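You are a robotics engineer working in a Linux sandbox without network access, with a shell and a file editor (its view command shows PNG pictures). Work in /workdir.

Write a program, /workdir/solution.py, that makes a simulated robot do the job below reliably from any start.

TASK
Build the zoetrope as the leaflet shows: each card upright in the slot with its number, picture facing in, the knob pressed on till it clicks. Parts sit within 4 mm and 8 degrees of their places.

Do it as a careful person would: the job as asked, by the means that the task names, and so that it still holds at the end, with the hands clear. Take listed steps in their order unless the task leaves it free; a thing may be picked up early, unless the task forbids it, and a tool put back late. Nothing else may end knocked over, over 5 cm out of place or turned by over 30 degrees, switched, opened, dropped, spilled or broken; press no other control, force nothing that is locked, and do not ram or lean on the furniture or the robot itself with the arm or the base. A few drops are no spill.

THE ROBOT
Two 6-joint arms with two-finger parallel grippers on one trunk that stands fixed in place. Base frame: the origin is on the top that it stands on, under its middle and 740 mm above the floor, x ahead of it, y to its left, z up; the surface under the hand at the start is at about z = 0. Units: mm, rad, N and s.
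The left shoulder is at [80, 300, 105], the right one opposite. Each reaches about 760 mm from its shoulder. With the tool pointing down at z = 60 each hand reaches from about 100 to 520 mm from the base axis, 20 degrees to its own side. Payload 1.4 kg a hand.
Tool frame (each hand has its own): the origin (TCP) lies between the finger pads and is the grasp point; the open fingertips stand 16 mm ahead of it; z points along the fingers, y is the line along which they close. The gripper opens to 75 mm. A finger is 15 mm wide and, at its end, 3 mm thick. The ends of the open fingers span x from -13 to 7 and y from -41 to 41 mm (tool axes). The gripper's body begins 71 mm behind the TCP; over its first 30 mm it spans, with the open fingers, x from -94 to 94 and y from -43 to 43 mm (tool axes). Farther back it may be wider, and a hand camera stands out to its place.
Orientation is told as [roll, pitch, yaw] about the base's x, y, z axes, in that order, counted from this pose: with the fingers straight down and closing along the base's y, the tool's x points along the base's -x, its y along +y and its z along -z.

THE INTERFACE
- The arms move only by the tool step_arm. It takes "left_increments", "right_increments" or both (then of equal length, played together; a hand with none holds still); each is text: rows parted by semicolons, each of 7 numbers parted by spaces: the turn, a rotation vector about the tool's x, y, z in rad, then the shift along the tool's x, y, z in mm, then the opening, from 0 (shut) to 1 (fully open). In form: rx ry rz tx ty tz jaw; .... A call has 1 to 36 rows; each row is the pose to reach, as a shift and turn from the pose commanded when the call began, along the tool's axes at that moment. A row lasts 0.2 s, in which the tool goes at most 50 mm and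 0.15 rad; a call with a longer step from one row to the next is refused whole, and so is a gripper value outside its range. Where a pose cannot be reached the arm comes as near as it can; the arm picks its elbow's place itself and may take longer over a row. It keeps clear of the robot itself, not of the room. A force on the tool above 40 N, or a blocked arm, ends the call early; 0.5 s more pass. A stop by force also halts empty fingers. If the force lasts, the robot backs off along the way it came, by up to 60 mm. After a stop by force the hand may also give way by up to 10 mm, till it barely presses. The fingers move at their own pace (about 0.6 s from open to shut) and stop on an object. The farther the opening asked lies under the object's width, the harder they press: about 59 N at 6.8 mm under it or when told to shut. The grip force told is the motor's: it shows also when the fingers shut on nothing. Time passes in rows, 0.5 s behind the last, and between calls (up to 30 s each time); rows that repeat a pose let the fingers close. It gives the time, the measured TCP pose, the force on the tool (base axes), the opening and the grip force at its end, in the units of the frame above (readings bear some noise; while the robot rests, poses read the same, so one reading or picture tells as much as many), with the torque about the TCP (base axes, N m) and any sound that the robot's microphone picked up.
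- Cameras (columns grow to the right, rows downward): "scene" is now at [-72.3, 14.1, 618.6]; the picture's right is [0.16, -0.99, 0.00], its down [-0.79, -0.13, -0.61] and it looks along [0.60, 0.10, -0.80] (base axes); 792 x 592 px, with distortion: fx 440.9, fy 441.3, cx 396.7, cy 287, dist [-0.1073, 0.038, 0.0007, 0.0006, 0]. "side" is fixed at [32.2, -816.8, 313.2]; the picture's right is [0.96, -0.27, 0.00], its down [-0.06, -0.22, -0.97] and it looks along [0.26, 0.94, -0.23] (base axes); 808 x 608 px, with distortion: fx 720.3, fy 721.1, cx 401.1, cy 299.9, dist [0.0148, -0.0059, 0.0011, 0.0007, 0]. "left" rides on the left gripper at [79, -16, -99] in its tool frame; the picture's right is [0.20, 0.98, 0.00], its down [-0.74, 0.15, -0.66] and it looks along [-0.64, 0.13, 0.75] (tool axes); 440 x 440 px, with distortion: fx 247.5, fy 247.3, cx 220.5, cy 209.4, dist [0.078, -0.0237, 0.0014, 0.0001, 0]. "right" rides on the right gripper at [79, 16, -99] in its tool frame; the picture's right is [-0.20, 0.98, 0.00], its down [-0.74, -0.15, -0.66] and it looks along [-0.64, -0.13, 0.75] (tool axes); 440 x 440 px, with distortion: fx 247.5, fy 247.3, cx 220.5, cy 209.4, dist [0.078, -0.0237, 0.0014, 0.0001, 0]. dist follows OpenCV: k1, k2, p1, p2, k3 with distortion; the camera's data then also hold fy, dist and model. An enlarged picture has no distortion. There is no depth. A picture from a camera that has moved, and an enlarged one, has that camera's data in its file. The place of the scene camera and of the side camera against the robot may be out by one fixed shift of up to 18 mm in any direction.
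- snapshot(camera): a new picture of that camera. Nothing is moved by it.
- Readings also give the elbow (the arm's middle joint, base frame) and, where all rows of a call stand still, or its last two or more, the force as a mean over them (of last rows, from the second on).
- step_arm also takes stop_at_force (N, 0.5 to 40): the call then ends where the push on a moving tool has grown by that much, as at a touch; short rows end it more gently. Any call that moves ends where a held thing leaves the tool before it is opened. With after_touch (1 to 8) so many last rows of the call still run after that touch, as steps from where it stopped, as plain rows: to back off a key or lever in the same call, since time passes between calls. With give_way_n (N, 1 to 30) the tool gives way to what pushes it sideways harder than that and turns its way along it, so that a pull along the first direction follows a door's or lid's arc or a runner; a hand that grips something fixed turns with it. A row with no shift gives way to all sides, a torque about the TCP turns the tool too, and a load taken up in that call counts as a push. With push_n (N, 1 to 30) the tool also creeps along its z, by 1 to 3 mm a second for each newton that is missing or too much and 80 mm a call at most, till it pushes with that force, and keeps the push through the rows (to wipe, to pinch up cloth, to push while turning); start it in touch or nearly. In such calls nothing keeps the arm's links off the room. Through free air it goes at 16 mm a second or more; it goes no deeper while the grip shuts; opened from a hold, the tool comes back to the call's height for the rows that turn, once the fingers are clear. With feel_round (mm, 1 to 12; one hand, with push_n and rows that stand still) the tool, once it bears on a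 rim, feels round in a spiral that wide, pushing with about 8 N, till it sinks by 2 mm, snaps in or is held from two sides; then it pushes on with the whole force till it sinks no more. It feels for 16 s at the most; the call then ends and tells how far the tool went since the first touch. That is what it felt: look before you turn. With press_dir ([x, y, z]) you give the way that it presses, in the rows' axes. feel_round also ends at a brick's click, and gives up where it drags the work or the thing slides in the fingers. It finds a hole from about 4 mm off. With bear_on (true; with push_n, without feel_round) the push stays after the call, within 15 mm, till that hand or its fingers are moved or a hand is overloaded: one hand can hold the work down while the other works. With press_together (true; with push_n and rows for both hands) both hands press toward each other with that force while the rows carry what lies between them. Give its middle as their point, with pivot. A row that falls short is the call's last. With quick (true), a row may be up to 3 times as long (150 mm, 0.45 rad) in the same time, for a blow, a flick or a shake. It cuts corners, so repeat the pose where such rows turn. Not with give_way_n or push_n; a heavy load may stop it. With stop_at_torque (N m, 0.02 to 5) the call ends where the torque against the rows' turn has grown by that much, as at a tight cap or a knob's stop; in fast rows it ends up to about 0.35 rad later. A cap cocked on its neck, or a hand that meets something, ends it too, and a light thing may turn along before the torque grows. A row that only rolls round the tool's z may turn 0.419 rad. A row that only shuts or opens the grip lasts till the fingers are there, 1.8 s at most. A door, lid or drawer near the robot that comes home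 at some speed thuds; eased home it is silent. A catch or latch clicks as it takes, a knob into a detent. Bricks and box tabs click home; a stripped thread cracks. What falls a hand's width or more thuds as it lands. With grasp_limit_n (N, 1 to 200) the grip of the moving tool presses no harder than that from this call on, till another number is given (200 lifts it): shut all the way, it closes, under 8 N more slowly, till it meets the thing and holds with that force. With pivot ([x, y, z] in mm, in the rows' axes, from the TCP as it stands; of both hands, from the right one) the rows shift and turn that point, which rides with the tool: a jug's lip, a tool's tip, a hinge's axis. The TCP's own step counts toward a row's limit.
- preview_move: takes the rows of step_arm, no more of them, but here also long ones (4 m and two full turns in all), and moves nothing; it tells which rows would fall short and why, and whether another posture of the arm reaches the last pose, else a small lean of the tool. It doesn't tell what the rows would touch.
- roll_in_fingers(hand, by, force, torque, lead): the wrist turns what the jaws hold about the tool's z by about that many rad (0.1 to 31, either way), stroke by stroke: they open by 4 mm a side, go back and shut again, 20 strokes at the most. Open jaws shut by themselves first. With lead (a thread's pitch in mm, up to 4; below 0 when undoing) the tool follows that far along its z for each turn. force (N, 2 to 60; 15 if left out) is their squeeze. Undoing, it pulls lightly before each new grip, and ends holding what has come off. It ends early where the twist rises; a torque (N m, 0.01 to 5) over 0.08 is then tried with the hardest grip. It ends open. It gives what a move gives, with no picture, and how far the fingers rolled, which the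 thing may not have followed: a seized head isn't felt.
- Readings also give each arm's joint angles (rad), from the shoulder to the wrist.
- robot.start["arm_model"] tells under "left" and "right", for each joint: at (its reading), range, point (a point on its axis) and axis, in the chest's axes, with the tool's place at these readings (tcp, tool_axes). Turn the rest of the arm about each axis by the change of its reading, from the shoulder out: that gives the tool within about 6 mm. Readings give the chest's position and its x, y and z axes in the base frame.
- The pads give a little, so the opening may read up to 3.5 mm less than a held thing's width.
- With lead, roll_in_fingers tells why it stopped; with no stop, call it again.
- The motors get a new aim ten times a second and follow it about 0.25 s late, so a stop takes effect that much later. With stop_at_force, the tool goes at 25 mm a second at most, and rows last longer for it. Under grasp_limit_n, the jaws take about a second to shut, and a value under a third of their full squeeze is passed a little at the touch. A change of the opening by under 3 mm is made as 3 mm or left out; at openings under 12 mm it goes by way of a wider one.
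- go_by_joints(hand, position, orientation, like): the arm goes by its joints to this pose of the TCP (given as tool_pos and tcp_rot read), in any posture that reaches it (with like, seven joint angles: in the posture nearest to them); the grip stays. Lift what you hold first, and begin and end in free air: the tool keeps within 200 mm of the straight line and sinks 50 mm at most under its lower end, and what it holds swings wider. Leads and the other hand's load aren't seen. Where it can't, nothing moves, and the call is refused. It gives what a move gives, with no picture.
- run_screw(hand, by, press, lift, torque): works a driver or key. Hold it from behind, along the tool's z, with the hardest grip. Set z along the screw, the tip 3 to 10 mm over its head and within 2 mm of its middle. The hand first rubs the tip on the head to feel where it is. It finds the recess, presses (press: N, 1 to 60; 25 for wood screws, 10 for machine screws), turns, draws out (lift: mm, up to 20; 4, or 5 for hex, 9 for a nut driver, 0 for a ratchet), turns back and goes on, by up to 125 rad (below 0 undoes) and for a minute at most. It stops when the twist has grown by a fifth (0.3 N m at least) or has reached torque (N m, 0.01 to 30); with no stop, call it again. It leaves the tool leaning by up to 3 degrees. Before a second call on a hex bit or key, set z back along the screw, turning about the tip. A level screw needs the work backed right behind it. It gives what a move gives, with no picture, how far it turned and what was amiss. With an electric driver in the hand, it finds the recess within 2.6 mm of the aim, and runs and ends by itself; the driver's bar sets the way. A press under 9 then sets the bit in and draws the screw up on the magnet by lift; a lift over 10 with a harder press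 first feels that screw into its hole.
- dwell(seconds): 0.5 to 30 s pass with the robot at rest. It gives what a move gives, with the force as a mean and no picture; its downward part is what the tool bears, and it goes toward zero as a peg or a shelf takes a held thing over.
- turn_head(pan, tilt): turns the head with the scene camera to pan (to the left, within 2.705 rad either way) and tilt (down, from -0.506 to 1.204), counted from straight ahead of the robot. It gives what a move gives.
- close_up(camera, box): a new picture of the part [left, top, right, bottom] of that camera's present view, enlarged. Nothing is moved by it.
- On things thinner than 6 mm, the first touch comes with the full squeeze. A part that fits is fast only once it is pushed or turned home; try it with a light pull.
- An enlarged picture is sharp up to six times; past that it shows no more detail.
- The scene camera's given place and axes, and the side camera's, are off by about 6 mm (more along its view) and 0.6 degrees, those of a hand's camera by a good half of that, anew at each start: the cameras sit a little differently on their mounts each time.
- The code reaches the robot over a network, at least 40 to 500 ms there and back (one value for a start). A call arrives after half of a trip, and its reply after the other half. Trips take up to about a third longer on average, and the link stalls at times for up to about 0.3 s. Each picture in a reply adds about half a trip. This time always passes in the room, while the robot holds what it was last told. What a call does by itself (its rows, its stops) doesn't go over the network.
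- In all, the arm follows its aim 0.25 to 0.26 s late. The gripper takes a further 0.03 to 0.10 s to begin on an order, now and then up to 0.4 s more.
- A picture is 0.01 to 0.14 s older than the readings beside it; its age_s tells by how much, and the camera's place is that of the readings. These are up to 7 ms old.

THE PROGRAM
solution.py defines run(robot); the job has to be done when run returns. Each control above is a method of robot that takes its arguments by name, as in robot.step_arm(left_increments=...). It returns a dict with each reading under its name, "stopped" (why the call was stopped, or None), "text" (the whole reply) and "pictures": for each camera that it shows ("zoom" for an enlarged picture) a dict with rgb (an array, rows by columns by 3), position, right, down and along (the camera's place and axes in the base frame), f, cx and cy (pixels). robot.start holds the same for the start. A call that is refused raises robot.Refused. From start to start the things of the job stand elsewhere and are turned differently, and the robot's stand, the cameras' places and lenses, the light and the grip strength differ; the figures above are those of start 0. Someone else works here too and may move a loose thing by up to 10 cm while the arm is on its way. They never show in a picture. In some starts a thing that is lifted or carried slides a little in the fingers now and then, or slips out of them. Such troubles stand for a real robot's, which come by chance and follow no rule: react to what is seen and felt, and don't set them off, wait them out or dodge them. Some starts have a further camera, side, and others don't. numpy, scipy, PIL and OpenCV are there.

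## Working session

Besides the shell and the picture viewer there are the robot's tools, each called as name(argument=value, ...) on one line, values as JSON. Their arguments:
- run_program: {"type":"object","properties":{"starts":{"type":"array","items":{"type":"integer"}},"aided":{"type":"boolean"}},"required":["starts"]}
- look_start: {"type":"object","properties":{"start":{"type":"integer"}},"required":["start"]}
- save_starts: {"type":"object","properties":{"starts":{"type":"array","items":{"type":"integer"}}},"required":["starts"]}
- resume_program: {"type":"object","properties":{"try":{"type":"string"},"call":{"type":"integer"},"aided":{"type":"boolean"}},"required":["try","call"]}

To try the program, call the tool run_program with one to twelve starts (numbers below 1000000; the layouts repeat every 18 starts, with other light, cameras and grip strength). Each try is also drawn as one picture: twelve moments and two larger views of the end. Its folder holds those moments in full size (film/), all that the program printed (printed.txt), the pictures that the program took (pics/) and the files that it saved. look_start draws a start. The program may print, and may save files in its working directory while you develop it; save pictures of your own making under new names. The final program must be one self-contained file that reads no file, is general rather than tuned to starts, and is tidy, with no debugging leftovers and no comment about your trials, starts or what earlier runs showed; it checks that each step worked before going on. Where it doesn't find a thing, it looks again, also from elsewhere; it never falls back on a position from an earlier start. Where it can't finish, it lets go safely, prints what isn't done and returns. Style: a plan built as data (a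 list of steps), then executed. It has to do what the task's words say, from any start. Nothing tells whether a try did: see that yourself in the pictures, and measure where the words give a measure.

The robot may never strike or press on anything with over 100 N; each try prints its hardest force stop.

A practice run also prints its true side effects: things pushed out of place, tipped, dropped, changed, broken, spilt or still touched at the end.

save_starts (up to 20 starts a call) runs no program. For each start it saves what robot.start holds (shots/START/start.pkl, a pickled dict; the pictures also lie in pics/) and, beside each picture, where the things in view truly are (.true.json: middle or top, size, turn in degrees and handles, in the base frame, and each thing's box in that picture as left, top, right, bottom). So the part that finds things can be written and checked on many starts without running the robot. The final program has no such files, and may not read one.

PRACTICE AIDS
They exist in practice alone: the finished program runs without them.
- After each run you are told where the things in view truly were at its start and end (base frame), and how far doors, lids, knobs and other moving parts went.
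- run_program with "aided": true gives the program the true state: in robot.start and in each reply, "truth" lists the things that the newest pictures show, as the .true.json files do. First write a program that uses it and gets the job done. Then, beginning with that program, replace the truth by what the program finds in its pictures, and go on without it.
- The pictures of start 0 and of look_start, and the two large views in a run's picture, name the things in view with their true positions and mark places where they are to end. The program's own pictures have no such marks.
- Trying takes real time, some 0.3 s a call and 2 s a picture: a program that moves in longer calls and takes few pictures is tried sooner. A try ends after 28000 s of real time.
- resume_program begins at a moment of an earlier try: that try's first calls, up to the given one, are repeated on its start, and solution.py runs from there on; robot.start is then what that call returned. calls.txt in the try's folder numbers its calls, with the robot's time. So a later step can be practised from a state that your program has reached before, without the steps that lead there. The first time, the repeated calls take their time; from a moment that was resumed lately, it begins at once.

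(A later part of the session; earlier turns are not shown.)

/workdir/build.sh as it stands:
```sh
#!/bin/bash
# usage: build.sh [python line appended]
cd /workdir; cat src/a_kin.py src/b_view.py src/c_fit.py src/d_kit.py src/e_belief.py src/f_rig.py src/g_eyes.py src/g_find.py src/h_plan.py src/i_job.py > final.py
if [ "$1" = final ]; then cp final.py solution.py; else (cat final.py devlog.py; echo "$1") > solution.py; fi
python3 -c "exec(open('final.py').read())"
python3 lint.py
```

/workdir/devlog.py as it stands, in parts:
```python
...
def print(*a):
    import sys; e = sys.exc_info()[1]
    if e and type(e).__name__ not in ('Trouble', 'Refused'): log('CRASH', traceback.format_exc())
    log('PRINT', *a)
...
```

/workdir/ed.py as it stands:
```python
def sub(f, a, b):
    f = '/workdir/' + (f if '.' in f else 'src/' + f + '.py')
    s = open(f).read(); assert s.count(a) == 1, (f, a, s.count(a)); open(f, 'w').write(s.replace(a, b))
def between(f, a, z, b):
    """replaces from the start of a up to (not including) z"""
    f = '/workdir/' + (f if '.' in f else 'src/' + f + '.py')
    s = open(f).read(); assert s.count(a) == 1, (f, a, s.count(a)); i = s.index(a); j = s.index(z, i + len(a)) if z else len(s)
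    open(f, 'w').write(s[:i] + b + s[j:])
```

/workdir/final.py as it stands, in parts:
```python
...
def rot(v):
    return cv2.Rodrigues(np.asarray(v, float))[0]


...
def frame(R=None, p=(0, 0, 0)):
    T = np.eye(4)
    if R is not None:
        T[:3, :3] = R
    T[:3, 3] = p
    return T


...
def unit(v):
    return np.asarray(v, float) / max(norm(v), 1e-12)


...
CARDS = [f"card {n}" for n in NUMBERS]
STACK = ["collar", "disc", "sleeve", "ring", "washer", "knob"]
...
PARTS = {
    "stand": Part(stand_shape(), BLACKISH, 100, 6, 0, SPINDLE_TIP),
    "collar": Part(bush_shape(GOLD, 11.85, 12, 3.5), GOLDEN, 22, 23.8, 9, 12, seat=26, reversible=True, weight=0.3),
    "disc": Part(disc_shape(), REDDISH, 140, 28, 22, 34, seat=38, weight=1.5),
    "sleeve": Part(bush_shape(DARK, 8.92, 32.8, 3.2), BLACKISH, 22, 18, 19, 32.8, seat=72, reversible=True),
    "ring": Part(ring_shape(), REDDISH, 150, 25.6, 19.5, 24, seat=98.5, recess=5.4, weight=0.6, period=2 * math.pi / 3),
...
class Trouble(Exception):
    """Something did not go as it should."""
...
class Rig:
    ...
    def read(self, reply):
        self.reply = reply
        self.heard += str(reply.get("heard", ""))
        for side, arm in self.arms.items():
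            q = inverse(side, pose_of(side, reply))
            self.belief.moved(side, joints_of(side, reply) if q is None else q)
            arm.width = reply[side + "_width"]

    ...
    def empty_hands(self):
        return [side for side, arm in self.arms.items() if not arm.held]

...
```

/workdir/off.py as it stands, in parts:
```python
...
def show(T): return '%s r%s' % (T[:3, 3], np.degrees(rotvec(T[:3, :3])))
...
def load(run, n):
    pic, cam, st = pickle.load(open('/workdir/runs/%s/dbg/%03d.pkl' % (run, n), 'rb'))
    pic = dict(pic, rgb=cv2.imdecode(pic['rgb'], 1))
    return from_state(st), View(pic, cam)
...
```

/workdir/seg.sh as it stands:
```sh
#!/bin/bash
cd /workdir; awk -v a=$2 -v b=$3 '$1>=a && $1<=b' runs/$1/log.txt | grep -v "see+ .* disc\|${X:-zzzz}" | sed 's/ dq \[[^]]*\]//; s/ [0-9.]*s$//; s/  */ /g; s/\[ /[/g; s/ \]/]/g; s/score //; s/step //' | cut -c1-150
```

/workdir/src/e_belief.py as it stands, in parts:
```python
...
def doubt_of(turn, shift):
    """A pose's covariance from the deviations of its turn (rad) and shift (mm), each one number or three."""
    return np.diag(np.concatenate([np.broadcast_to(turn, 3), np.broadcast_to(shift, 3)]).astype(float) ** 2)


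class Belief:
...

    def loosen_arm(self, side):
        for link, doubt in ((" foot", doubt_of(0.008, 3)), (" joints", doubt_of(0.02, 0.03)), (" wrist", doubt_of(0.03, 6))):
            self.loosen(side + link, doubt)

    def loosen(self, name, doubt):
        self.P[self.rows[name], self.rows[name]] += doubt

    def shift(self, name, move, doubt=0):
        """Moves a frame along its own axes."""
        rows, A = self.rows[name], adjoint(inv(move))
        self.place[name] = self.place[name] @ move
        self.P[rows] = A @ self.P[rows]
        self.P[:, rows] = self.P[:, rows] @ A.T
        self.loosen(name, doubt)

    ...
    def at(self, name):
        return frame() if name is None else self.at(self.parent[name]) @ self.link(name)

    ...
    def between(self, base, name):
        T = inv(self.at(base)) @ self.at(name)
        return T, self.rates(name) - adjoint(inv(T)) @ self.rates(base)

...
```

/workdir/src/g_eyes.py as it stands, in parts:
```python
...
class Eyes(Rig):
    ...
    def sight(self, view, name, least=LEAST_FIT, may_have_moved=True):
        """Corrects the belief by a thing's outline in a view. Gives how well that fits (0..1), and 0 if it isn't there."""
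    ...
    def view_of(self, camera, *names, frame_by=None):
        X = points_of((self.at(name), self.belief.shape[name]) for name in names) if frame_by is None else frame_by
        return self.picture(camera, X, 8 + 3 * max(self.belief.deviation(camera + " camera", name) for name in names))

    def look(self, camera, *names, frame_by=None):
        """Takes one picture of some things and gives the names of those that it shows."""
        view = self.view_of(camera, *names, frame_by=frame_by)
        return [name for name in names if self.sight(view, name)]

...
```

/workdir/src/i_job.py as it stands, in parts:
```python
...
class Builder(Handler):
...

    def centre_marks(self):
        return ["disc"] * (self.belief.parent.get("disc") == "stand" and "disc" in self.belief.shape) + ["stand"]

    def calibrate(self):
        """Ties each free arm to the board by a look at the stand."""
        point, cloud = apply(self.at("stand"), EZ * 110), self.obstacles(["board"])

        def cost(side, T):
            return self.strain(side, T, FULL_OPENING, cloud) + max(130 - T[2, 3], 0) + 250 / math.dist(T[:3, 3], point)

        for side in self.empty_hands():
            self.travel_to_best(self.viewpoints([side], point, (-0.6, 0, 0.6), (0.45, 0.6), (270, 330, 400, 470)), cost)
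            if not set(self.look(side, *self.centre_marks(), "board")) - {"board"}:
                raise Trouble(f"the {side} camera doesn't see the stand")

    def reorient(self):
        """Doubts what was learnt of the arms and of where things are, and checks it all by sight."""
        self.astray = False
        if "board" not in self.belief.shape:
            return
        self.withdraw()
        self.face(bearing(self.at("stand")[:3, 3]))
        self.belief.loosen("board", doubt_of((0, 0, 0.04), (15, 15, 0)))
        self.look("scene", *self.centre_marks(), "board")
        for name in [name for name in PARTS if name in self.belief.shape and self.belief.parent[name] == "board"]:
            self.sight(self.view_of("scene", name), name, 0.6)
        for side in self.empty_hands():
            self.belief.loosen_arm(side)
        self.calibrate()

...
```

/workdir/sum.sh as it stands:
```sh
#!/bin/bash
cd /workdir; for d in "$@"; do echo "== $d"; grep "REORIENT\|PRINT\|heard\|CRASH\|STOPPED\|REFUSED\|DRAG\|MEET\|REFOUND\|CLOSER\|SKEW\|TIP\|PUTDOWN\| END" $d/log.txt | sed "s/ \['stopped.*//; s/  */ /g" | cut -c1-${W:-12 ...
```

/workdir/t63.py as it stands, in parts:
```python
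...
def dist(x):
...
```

run_program(starts=[7457,85])

```text
start 7457: the program ran to its end; ended at 966 s after 748 calls; force stops 0; side effects: none; picture: runs/036_start7457/film.png
truly, at the start (base frame, mm): bearing collar middle [204.0, 230.0, 16.0], turned 178.0 degrees; slotted disc middle [242.0, 418.0, 27.0], turned 13.0 degrees; spacer sleeve middle [498.0, 348.0, 26.0], turned 100.0 degrees; picture card middle [260.0, -105.0, 41.0], turned -90.0 degrees; picture card middle [260.0, -177.0, 41.0], turned -90.0 degrees; picture card middle [260.0, -249.0, 41.0], turned -90.0 degrees; picture card middle [260.0, -321.0, 41.0], turned -90.0 degrees; picture card middle [355.0, -105.0, 41.0], turned -90.0 degrees; picture card middle [355.0, -177.0, 41.0], turned -90.0 degrees; picture card middle [355.0, -249.0, 41.0], turned -90.0 degrees; picture card middle [355.0, -321.0, 41.0], turned -90.0 degrees; picture card middle [450.0, -105.0, 41.0], turned -90.0 degrees; picture card middle [450.0, -177.0, 41.0], turned -90.0 degrees; picture card middle [450.0, -249.0, 41.0], turned -90.0 degrees; picture card middle [450.0, -321.0, 41.0], turned -90.0 degrees; top ring middle [435.0, 220.0, 22.0], turned -90.0 degrees
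truly, at the end (base frame, mm): bearing collar middle [360.0, 30.0, 42.0], turned 134.0 degrees; slotted disc middle [360.0, 30.0, 65.0], turned 119.0 degrees; spacer sleeve middle [360.0, 30.0, 98.0], turned -98.0 degrees; picture card middle [419.0, 63.0, 83.0], turned -61.0 degrees; picture card middle [292.0, 30.0, 83.0], turned 89.0 degrees; picture card middle [393.0, -30.0, 83.0], turned -150.0 degrees; picture card middle [327.0, 89.0, 83.0], turned 29.0 degrees; picture card middle [325.0, -28.0, 83.0], turned 150.0 degrees; picture card middle [361.0, 98.0, 83.0], turned -1.0 degrees; picture card middle [418.0, -5.0, 83.0], turned -120.0 degrees; picture card middle [300.0, -4.0, 83.0], turned 119.0 degrees; picture card middle [359.0, -38.0, 83.0], turned 179.0 degrees; picture card middle [301.0, 65.0, 83.0], turned 59.0 degrees; picture card middle [428.0, 29.0, 83.0], turned -90.0 degrees; picture card middle [394.0, 88.0, 83.0], turned -31.0 degrees; top ring middle [360.0, 30.0, 120.0], turned -121.0 degrees

start 85: the program ran to its end; ended at 994 s after 691 calls; force stops 0; side effects: none; picture: runs/036_start85/film.png
truly, at the start (base frame, mm): bearing collar middle [35.0, 153.0, 6.0], turned -59.0 degrees; slotted disc middle [231.0, 365.0, 27.0], turned 63.0 degrees; spacer sleeve middle [403.0, 302.0, 26.0], turned 20.0 degrees; picture card middle [210.0, -155.0, 41.0], turned -90.0 degrees; picture card middle [210.0, -227.0, 41.0], turned -90.0 degrees; picture card middle [210.0, -299.0, 41.0], turned -90.0 degrees; picture card middle [210.0, -371.0, 41.0], turned -90.0 degrees; picture card middle [305.0, -155.0, 41.0], turned -90.0 degrees; picture card middle [305.0, -227.0, 41.0], turned -90.0 degrees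; picture card middle [305.0, -299.0, 41.0], turned -90.0 degrees; picture card middle [305.0, -371.0, 41.0], turned -90.0 degrees; picture card middle [400.0, -155.0, 41.0], turned -90.0 degrees; picture card middle [400.0, -227.0, 41.0], turned -90.0 degrees; picture card middle [400.0, -299.0, 41.0], turned -90.0 degrees; picture card middle [400.0, -371.0, 41.0], turned -90.0 degrees; top ring middle [385.0, 170.0, 22.0], turned -90.0 degrees
truly, at the end (base frame, mm): bearing collar middle [310.0, -20.0, 42.0], turned 74.0 degrees; slotted disc middle [310.0, -20.0, 65.0], turned 119.0 degrees; spacer sleeve middle [310.0, -20.0, 98.0], turned 134.0 degrees; picture card middle [369.0, 13.0, 83.0], turned -61.0 degrees; picture card middle [242.0, -19.0, 83.0], turned 89.0 degrees; picture card middle [343.0, -79.0, 83.0], turned -150.0 degrees; picture card middle [276.0, 39.0, 83.0], turned 29.0 degrees; picture card middle [275.0, -78.0, 83.0], turned 150.0 degrees; picture card middle [310.0, 48.0, 83.0], turned -1.0 degrees; picture card middle [367.0, -54.0, 83.0], turned -121.0 degrees; picture card middle [251.0, -54.0, 83.0], turned 119.0 degrees; picture card middle [309.0, -88.0, 83.0], turned 180.0 degrees; picture card middle [251.0, 14.0, 83.0], turned 59.0 degrees; picture card middle [378.0, -21.0, 83.0], turned -91.0 degrees; picture card middle [344.0, 39.0, 83.0], turned -31.0 degrees; top ring middle [310.0, -20.0, 120.0], turned -121.0 degrees
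```

```bash
cd /workdir && W=110 ./sum.sh runs/036_* | grep -v "SKEW\|TIP\| END"; for r in 7457 85; do awk '/REORIENT$/{p=1} /REORIENTED/{p=0} p' runs/036_start$r/log.txt | grep "see \(left\|right\)\|see scene \(disc\|stand\|board\)" | sed 's/ [0-9.]*s$//; s/  */ /g; s/\[ /[/g; s/ \]/]/g; s/score //; s/step //' | sed -n '15,24p;46,75p'; done
```

```text
== runs/036_start7457
 38 REORIENT
 65 REORIENTED [354.5 28.1 10. ] r[-0. 0. -0.8]
 90 REORIENT
115 REORIENTED [350.9 25.8 9.9] r[-0. 0. -0.6]
148 PRINT put the sleeve on the spindle: the sleeve is not where it was
157 REFOUND scene 0.88 sleeve [403. 330.6 26.4] tilt 0 yaw -0
182 REORIENT
206 REORIENTED [352.9 25.8 10. ] r[-0. 0.1 -0.7]
301 REORIENT
321 REORIENTED [352.4 26. 10.1] r[-0. 0.1 -0.8]
472 REORIENT
487 REORIENTED [352.5 26. 9.9] r[-0. 0.1 -0.9]
618 REORIENT
629 REORIENTED [352.8 25.9 10. ] r[-0. 0.1 -0.9]
664 REORIENT
675 REORIENTED [353. 26. 9.9] r[-0. 0.1 -0.9]
699 REORIENT
708 REORIENTED [353.2 26.1 9.8] r[-0. 0.1 -0.8]
736 TEXT heard: snap
== runs/036_start85
 40 REORIENT
 66 REORIENTED [316.5 -11.3 9.3] r[-0. 0. -0.]
 94 REORIENT
119 REORIENTED [314.1 -14.2 9.8] r[0. 0.1 0. ]
169 REORIENT
192 REORIENTED [314.5 -15.3 9.9] r[ 0. 0.1 -0. ]
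283 REORIENT
303 REORIENTED [312.4 -16.9 10.2] r[ 0. 0.1 -0.3]
453 REORIENT
468 REORIENTED [312.1 -16.9 10.1] r[ 0. 0.1 -0.3]
571 REORIENT
582 REORIENTED [312.1 -16.7 10. ] r[ 0. 0.1 -0.3]
610 REORIENT
620 REORIENTED [312.2 -16.7 10.1] r[ 0. 0.1 -0.3]
645 REORIENT
654 REORIENTED [312. -16.8 10.1] r[ 0. 0.1 -0.3]
679 TEXT heard: snap
115 see right stand 0.87/0.91 n 364 sur 0.0 [0.6 -1. -0.4] [-0.4 0.1 -0.]
115 see right board 0.84/0.82 n 208 sur 1.2 [-1.1 -0.8 0.9] [-0.1 -0. 0.2]
185 see scene disc 0.57/0.57 n 773 sur 0.2 [0.4 0. -0.3] [-0. -0.1 0.1]
185 see scene stand 0.63/0.51 n 101 sur 1.3 [-0.8 -0.1 0.1] [-0. 0. -0.]
185 see scene board 0.92/0.91 n 533 sur 0.8 [-0.7 -0.1 0.8] [-0.1 -0. -0.1]
186 see scene stand 0.85/0.80 n 98 sur 1.3 [-0.3 -0.3 0.5] [-0. 0.1 0.]
203 see left disc 0.46/0.47 n 749 sur 0.1 [-1.4 1.6 -2.5] [0.5 0.5 -0.2]
203 see left stand 0.60/0.51 n 128 sur 1.8 [-1.4 1.1 1.] [0.4 0.1 0.1]
203 see left board 0.74/0.72 n 229 sur 1.5 [0.6 -0.6 -0.5] [-0.3 0.1 0.2]
206 see right disc 0.42/0.43 n 751 sur 0.1 [0.2 -0.6 -0.9] [0.1 -0.2 0.3]
487 see right board 0.89/0.89 n 229 sur 2.9 [-0.5 -0.6 0.] [-0.6 0.2 -0.2]
621 see scene disc 0.47/0.46 n 448 sur 0.0 [0.4 0.3 -0.] [-0. 0. 0.1]
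621 see scene stand 0.45/0.30 n 88 sur 1.4 [-0.2 0.3 -0.1] [-0.1 -0. -0.1]
621 see scene board 0.93/0.92 n 521 sur 1.4 [-0.7 -0.2 0.8] [-0.1 -0. -0.1]
622 see scene stand 0.76/0.64 n 95 sur 3.6 [-0.9 -0.5 1.] [0. 0.2 0.]
627 see left disc 0.45/0.45 n 332 sur 0.4 [-2.6 -0.1 0.6] [0.3 0.9 -0.3]
627 see left stand 0.66/0.54 n 129 sur 1.7 [-0.3 0.7 0.] [0.4 -0.2 0.1]
627 see left board 0.76/0.76 n 224 sur 4.7 [1.8 -1.1 -1.3] [-0.3 -0.4 0.3]
629 see right disc 0.46/0.47 n 344 sur 0.1 [-2.4 -0.8 0.1] [-0.1 0.5 0.2]
629 see right stand 0.74/0.75 n 124 sur 2.3 [0.4 0.2 -0.8] [0.1 -0. 0.1]
629 see right board 0.89/0.89 n 241 sur 1.2 [-0.3 -0.4 0.2] [-0.2 -0.1 -0.3]
667 see scene disc 0.47/0.45 n 370 sur 0.0 [0.5 0.3 -0.2] [0. 0. 0.2]
667 see scene stand 0.35/0.25 n 54 sur 0.8 [0.6 0.1 -0.6] [-0.1 -0.1 -0.]
667 see scene board 0.93/0.92 n 519 sur 1.6 [-1. -0.2 0.8] [-0.1 -0. -0.1]
668 see scene stand 0.61/0.56 n 58 sur 1.7 [-1. -0.2 0.8] [-0. 0.2 0.]
672 see left disc 0.49/0.50 n 283 sur 0.2 [-1.5 0.9 -1.6] [0.1 0.8 -0.2]
672 see left stand 0.65/0.44 n 91 sur 0.9 [-0.1 0.4 -0.1] [0.3 -0.2 0.1]
672 see left board 0.77/0.77 n 235 sur 3.4 [1.3 -0.8 -0.6] [-0.3 -0.4 0.3]
675 see right disc 0.46/0.47 n 298 sur 0.1 [-0.7 -0. -0.3] [0.2 0.3 0.2]
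675 see right stand 0.64/0.62 n 88 sur 1.3 [-0.2 -0.6 -0.1] [-0.3 -0.1 -0.]
675 see right board 0.87/0.87 n 233 sur 0.8 [-0.5 -0.4 0.3] [-0.1 -0. -0.2]
702 see scene disc 0.47/0.46 n 370 sur 0.0 [0.4 0.2 -0.2] [0. 0. 0.2]
702 see scene stand 0.39/0.32 n 44 sur 1.1 [0.9 -0. -0.6] [-0.1 -0.1 -0.]
702 see scene board 0.93/0.93 n 519 sur 2.5 [-1.1 -0.1 0.8] [-0.1 -0. -0.1]
703 see scene stand 0.55/0.54 n 44 sur 1.3 [-0.6 -0.2 0.4] [0.1 0.1 0.]
706 see left disc 0.50/0.51 n 296 sur 0.2 [-1.7 1.8 0.8] [0.1 0.6 0.]
706 see left stand 0.55/0.46 n 77 sur 4.4 [-1.6 1.3 1.] [0.6 -0. 0.2]
706 see left board 0.77/0.77 n 237 sur 8.0 [1.9 -1.3 -1.1] [-0.6 -0.3 0.2]
708 see right disc 0.45/0.45 n 287 sur 0.0 [0.2 -1.1 -2.1] [-0.1 0.3 -0.1]
708 see right stand 0.72/0.68 n 73 sur 0.4 [-0.2 -0.5 0.1] [-0.2 -0. 0.]
119 see right stand 0.87/0.92 n 359 sur 0.1 [1.8 0.2 -2.8] [-0.2 -0.2 0.]
119 see right board 0.88/0.84 n 239 sur 0.9 [-0.9 -0.6 0.7] [0.1 -0.1 -0.1]
172 see scene disc 0.55/0.55 n 801 sur 0.1 [0.2 0.1 -0.3] [-0. -0.1 0.3]
172 see scene stand 0.75/0.64 n 81 sur 3.0 [0.5 0. 0.4] [-0. 0.1 -0.]
172 see scene board 0.90/0.89 n 503 sur 5.9 [-1.7 -0.1 0.7] [-0.1 -0. -0.3]
173 see scene stand 0.94/0.92 n 79 sur 1.7 [-0.2 -0.4 0.3] [-0. -0. 0.]
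190 see left disc 0.41/0.42 n 748 sur 0.2 [-1.9 -0.3 -1.8] [0.2 -0.1 0.2]
190 see left stand 0.75/0.77 n 130 sur 1.5 [-1.2 0.5 0.5] [0. 0.4 -0.1]
190 see left board 0.83/0.81 n 249 sur 1.3 [0.7 -0.4 -0.2] [-0.2 -0.3 -0.3]
192 see right disc 0.44/0.44 n 746 sur 0.0 [0.7 -1.1 -0.2] [0.2 0.1 -0.2]
468 see right board 0.89/0.89 n 253 sur 1.9 [0. -0.3 -0.] [-0.4 0.1 -0.5]
574 see scene disc 0.47/0.47 n 463 sur 0.0 [0.5 0.5 0.] [-0. 0. 0.1]
574 see scene stand 0.56/0.46 n 79 sur 1.5 [0.1 -0.2 0.3] [0.1 0.1 0.]
574 see scene board 0.89/0.89 n 492 sur 4.2 [-1.3 -0.1 0.7] [-0.1 -0. -0.1]
575 see scene stand 0.85/0.87 n 79 sur 1.1 [-0.2 -0.3 0.2] [0. -0. 0.]
580 see left disc 0.40/0.40 n 370 sur 0.2 [-0.6 -0.5 1.1] [0.1 0.5 0.2]
580 see left stand 0.74/0.76 n 129 sur 7.1 [-0.4 0.7 -0.6] [0.2 -0.2 -0.]
580 see left board 0.86/0.85 n 235 sur 1.1 [0.5 -0.5 -0.5] [-0.3 -0.2 -0.2]
582 see right disc 0.46/0.47 n 348 sur 0.1 [-1.3 -1.9 -0.7] [-0.6 0. -0.]
582 see right stand 0.78/0.81 n 123 sur 3.4 [-0.1 0. -0.7] [0.2 0.1 0.1]
582 see right board 0.89/0.89 n 255 sur 1.2 [-0.2 -0.3 -0.] [-0.3 0. -0.3]
613 see scene disc 0.48/0.47 n 348 sur 0.0 [0.7 0.5 -0.1] [0. 0. 0.1]
613 see scene stand 0.45/0.44 n 43 sur 3.6 [0.2 0.1 0.6] [-0. 0.2 -0.]
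613 see scene board 0.90/0.90 n 489 sur 6.8 [-1.5 -0.2 0.7] [-0.1 -0. -0.1]
614 see scene stand 0.84/0.86 n 41 sur 2.3 [-0. -0.3 -0.1] [0.1 -0.1 0.]
618 see left disc 0.56/0.58 n 166 sur 0.4 [0.9 -1.1 -1.8] [-0.7 -0.4 -0.2]
618 see left stand 0.67/0.52 n 88 sur 2.5 [-0.9 0.5 -0.4] [0.1 0.7 -0.5]
618 see left board 0.88/0.87 n 240 sur 4.4 [-0.1 0.6 0.2] [0.7 -0.1 0.5]
620 see right disc 0.47/0.48 n 265 sur 0.1 [1.2 0.1 -0.7] [0.3 -0.3 -0.3]
620 see right stand 0.71/0.68 n 87 sur 1.7 [-0.8 -0.6 0.1] [-0.1 0.2 -0.]
620 see right board 0.89/0.89 n 249 sur 1.5 [0.1 -0.2 -0.2] [-0.4 0.1 -0.1]
648 see scene disc 0.49/0.48 n 387 sur 0.0 [0.5 0.3 -0.2] [-0. 0. 0.1]
648 see scene stand 0.59/0.45 n 29 sur 0.7 [0. -0. -0.4] [0. -0.1 0.]
648 see scene board 0.90/0.90 n 488 sur 2.2 [-0.9 -0.1 0.7] [-0.1 -0. -0.1]
649 see scene stand 0.87/0.87 n 27 sur 1.2 [0.1 -0.1 -0.2] [0.1 -0.1 0.]
652 see left disc 0.44/0.43 n 240 sur 0.3 [1.1 -2.1 -0.7] [-0.8 -0.4 0.3]
652 see left stand 0.74/0.66 n 75 sur 2.2 [-1.2 0.9 0.4] [0.5 0.4 -0.1]
652 see left board 0.87/0.87 n 245 sur 0.4 [-0.1 0.2 0.3] [0.1 -0. -0.2]
654 see right disc 0.47/0.47 n 301 sur 0.1 [0.2 -0.9 -0.7] [0. 0.4 0.]
654 see right stand 0.80/0.75 n 72 sur 3.2 [-0.4 -0.5 -0.3] [-0.3 -0.1 -0.1]
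```

```bash
cd /workdir && cat > t9.py <<'E'
exec(open('/workdir/off.py').read())
rng=np.random.default_rng(0)
for run,n in (('036_start7457',206),('036_start7457',629),('036_start85',580),('036_start85',652)):
    res=[]
    for k in range(9):
        s, view = load(run, n); side=view.camera
        if k: s.belief.shift(side+' wrist', frame(rot(unit(rng.normal(size=3))*0.07), unit(rng.normal(size=3))*35))
        sc=[s.sight(view, x) for x in ('disc','stand','board')]
        T=s.belief.between(side,'stand')[0]
        if not k: T0=T
        res.append('%.0f'%math.dist(T[:3,3],T0[:3,3])+('' if max(sc[:2]) else 'x'))
    print(run,n,*res)
s, view = load('035_start7457', 1327)
print(show(s.at('board')))
s.belief.loosen("board", doubt_of((0, 0, 0.04), (15, 15, 0)))
print([s.sight(view, x) for x in ('disc','stand','board')], show(s.at('board')))
E
python3 t9.py
```

```text
036_start7457 206 0 126 1x 14x 6x 2x 1x 9x 24x
036_start7457 629 0 12 26x 7x 2 6x 16x 7x 10x
036_start85 580 0 4x 12x 14x 8x 3x 13 15x 5x
036_start85 652 0 18x 4x 3x 9x 12x 2x 15x 4x
[345.3  29.   10.9] r[-0.   0.2 -2.1]
[np.float32(0.40812838), np.float32(0.48063913), np.float32(0.7013773)] [345.9  31.1  10.8] r[-0.   0.2 -2.8]
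```

```bash
cd /workdir && cat > t9.py <<'E'
exec(open('/workdir/off.py').read())
for extra, order in ((2,('disc','stand','board')),(2,('disc','stand','board','disc','stand')),(0,('disc','stand','board','disc','stand'))):
  rng=np.random.default_rng(0); print(extra, order)
  for run,n in (('036_start7457',206),('036_start7457',629),('036_start85',580),('036_start85',652)):
    res=[]
    for k in range(9):
        s, view = load(run, n); side=view.camera
        for _ in range(extra): s.belief.loosen_arm(side)
        if k: s.belief.shift(side+' wrist', frame(rot(unit(rng.normal(size=3))*0.07), unit(rng.normal(size=3))*35))
        sc={}
        for x in order:
            if not sc.get(x): sc[x]=s.sight(view, x)
        T=s.belief.between(side,'stand')[0]
        if not k: T0=T
        res.append('%.0f'%math.dist(T[:3,3],T0[:3,3])+''.join(x[0] for x in sc if sc[x]))
    print(run,n,*res)
E
python3 t9.py
```

```text
2 ('disc', 'stand', 'board')
036_start7457 206 0dsb 14b 1b 11b 125s 1b 1b 5b 12b
036_start7457 629 0dsb 123s 17b 5b 2sb 4b 12b 119s 6b
036_start85 580 0dsb 4b 3b 103s 7b 3b 3b 17b 4b
036_start85 652 0dsb 3b 2b 2b 4b 37sb 125s 4b 0b
2 ('disc', 'stand', 'board', 'disc', 'stand')
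036_start7457 206 0dsb 14b 0dsb 0dsb 125s 0dsb 0dsb 1dsb 0dsb
036_start7457 629 0dsb 123s 17b 1dsb 0dsb 0dsb 0dsb 119s 0dsb
036_start85 580 0dsb 1dsb 1dsb 103s 2dsb 1dsb 0dsb 17b 1dsb
036_start85 652 0dsb 1dsb 0dsb 0dsb 1dsb 37sb 125s 0dsb 0dsb
0 ('disc', 'stand', 'board', 'disc', 'stand')
036_start7457 206 0dsb 126s 0dsb 0dsb 0dsb 0dsb 0dsb 1dsb 24b
036_start7457 629 0dsb 13ds 26b 1dsb 1dsb 1dsb 16b 1dsb 0dsb
036_start85 580 0dsb 1dsb 1dsb 0dsb 1dsb 1dsb 13sb 15b 0dsb
036_start85 652 0dsb 2dsb 0dsb 0dsb 0dsb 12b 1dsb 2dsb 0dsb
```

```bash
cd /workdir && sed -i "s/^for extra, order in .*/for extra, order in ((0,('board','disc')),(0,('board','disc','board','disc')),(2,('board','disc','board','disc')),(0,('disc','board','disc','board'))):/; s/if not sc.get(x): sc\[x\]/sc[x]/" t9.py && python3 t9.py
```

```text
0 ('board', 'disc')
036_start7457 206 0bd 14b 0bd 0bd 1bd 1bd 0bd 1bd 23b
036_start7457 629 0bd 1bd 26b 2bd 1bd 1bd 17b 2bd 1bd
036_start85 580 0bd 1bd 3bd 2bd 1bd 1bd 1bd 15b 1bd
036_start85 652 0bd 4bd 1bd 2bd 1bd 13b 1bd 4bd 1bd
0 ('board', 'disc', 'board', 'disc')
036_start7457 206 0bd 14b 0bd 0bd 0bd 0bd 0bd 0bd 0bd
036_start7457 629 0bd 0bd 20b 1bd 1bd 0bd 14b 1bd 0bd
036_start85 580 0bd 0bd 1bd 1bd 1bd 1bd 0bd 1bd 1bd
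036_start85 652 0bd 1bd 0bd 1bd 0bd 0bd 0bd 1bd 1bd
2 ('board', 'disc', 'board', 'disc')
036_start7457 206 0bd 14b 0bd 0bd 0bd 0bd 0bd 0bd 0bd
036_start7457 629 0bd 1bd 1bd 1bd 1bd 1bd 0bd 1bd 0bd
036_start85 580 0bd 0bd 0bd 1bd 1bd 0bd 1bd 1bd 1bd
036_start85 652 0bd 0bd 0bd 1bd 0bd 0bd 0bd 0bd 0bd
0 ('disc', 'board', 'disc', 'board')
036_start7457 206 0db 14b 0db 0db 0db 0db 0db 1db 16b
036_start7457 629 0db 1db 20b 1db 1db 1db 15b 1db 1db
036_start85 580 0db 1db 2db 1db 0db 1db 1db 7b 0db
036_start85 652 0db 3db 0db 0db 0db 8b 1db 3db 0db
```

```bash
cd /workdir && cat > e.py <<'E'
exec(open('ed.py').read())
between('i_job', '    def centre_marks(self):', '    def calibrate', '''    def sees_stand(self, camera):
        """Looks at the board and the stand, or at the disc once that hides the stand."""
        hidden = self.belief.parent.get("disc") == "stand" and "disc" in self.belief.shape
        marks = ("board", "disc") if hidden else ("stand", "board")
        return any(set(self.look(camera, *marks)) - {"board"} for _ in range(3))

''')
sub('i_job', '''if not set(self.look(side, *self.centre_marks(), "board")) - {"board"}:''', 'if not self.sees_stand(side):')
sub('i_job', '''        self.look("scene", *self.centre_marks(), "board")
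        for name in [name for name in PARTS if name in self.belief.shape and self.belief.parent[name] == "board"]:
            self.sight(self.view_of("scene", name), name, 0.6)
        for side in self.empty_hands():
            self.belief.loosen_arm(side)
''', '''        if not self.sees_stand("scene"):
            raise Trouble("the head's camera doesn't see the stand")
        for name in (*STACK, *CARDS):
            if name != "stand" and name in self.belief.shape and self.belief.parent[name] == "board":
                self.sight(self.view_of("scene", name), name, 0.6)
        for side in self.empty_hands():
            self.belief.loosen_arm(side, 3)
''')
sub('e_belief', 'def loosen_arm(self, side):', 'def loosen_arm(self, side, scale=1):')
sub('e_belief', 'self.loosen(side + link, doubt)', 'self.loosen(side + link, scale * doubt)')
E
python3 e.py; grep -n "^STACK" src/*.py; ./build.sh ""; df -h /workdir | tail -1; rm -rf runs/0[012]*/dbg runs/0[012]*/pics; df -h /workdir | tail -1
```

```text
src/d_kit.py:11:STACK = ["collar", "disc", "sleeve", "ring", "washer", "knob"]
unused: [] lines 2694 longest 152
/dev/vda        252G   21G   62G  25% /
/dev/vda        252G   18G   64G  23% /
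```

```bash
cd /workdir && sed -i 's/if name != "stand" and name in self.belief.shape and self.belief.parent\[name\] == "board":/if name in self.belief.shape and self.belief.parent[name] == "board":/' src/i_job.py && ./build.sh "" && W=110 ./sum.sh runs/035_start{2017,32964} | grep -v "SKEW\|TIP\| END"; python3 -c "
print([n%18 for n in (101,202,303,404,505,606,707,808,909,1010,1111,1212)])"
```

```text
unused: [] lines 2694 longest 152
== runs/035_start2017
 76 STOPPED stopped in row 5 (left hand): the held thing left the tool; the commanded pose is now the measured
 76 PRINT put the disc on the spindle: the left arm stopped: stopped in row 5 (left hand): the held thing left
 82 REFOUND scene 0.71 disc [324.2 372.1 26.5] tilt 0 yaw -19
241 STOPPED stopped in row 8 (right hand): the held thing left the tool; the commanded pose is now the measure
241 TEXT heard: thud | stopped in row 8 (right hand): the held thing left the tool; the commanded pose is now 
241 PRINT stand card 4 in its slot: the right arm stopped: stopped in row 8 (right hand): the held thing left 
248 REFOUND right 0.83 card 4 [ 283.9 -359.3 18.5] tilt 90 yaw 62
251 CLOSER True card 4 [ 284.3 -359.8 19.5] tilt 90 yaw 61
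263 MEET card 4 ('left', np.float64(11.6), '[ 243.6 -168.1 159.4] r[-34.7 -86. -45.5]') 1s
265 STOPPED stopped in row 12 (right hand): the held thing left the tool; the commanded pose is now the measur
265 TEXT heard: thud | stopped in row 12 (right hand): the held thing left the tool; the commanded pose is now
265 PRINT stand card 4 in its slot: the right arm stopped: stopped in row 12 (right hand): the held thing left
288 REFOUND scene 0.29 card 4 [ 261.3 -178.2 43.6] tilt 161 yaw -134
310 REFOUND right 0.84 card 4 [ 266.1 -188.1 26.9] tilt 90 yaw 45
313 CLOSER True card 4 [ 266.5 -187.7 26.2] tilt 90 yaw 45
323 PRINT stand card 4 in its slot: the card 4 was missed
351 REFOUND scene 0.30 card 4 [ 267.1 -184.3 38.2] tilt 115 yaw 42
354 REFOUND right 0.85 card 4 [ 265.3 -189.9 26.9] tilt 90 yaw 41
357 CLOSER True card 4 [ 265.6 -189.4 26.3] tilt 90 yaw 42
359 DRAG card 4 right cost 7.0 at [-1.5 -0. 20. ] by [-65. 0. 0.] tool z [-0. 0. -1.]
363 PRINT stand card 4 in its slot: the card 4 is not where it was
370 REFOUND right 0.90 card 4 [ 259.9 -191.2 12.2] tilt 90 yaw -65
373 CLOSER True card 4 [ 260.1 -191.1 12.1] tilt 90 yaw -51
384 MEET card 4 ('left', np.float64(12.0), '[ 246.4 -156.7 250.2] r[-94.3 -5.4 55.8]') 1s
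385 PRINT stand card 4 in its slot: the right arm has no clear way
386 PUTDOWN right card 4 [148. -9.3 2.3]
669 MEET card 4 ('left', np.float64(12.3), '[ 250.7 -161.2 250.3] r[-93.9 -7.2 55.6]') 1s
682 PRINT see that all the cards stand upright in their slots: the fingers don't get round the card 4 that way
688 MEET card 4 ('left', np.float64(13.8), '[ 245.7 -165.3 154.1] r[-97.4 17.8 77. ]') 1s
703 PRINT see that all the cards stand upright in their slots: the fingers don't get round the card 4 that way
710 MEET card 4 ('left', np.float64(14.5), '[ 340. -165.2 250.1] r[-92.5 2.8 47.4]') 1s
724 PRINT see that all the cards stand upright in their slots: the fingers don't get round the card 4 that way
730 MEET card 4 ('left', np.float64(13.6), '[ 250.7 -161.4 258.8] r[-87.3 -24.8 29.9]') 1s
749 PRINT see that all the cards stand upright in their slots: the left arm has no clear way
865 TEXT heard: snap
== runs/035_start32964
426 PRINT stand card 8 in its slot: the card 8 doesn't go into its slot
482 PRINT stand card 8 in its slot: the card 8 doesn't go into its slot
486 MEET card 8 None 0s
486 PUTDOWN right card 8 [144.4 -9. 0.4]
494 PRINT stand card 8 in its slot: the card 8 didn't stay where it was put
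499 REFOUND right 0.94 card 8 [110. 0.3 1.3] tilt 90 yaw 81
505 CLOSER True card 8 [109.8 0.2 1.5] tilt 90 yaw 53
522 MEET card 8 ('right', np.float64(12.1), '[245.8 -12.8 160.8] r[-38.5 -92. 52.1]') 1s
789 TEXT heard: snap
[11, 4, 15, 8, 1, 12, 5, 16, 9, 2, 13, 6]
```

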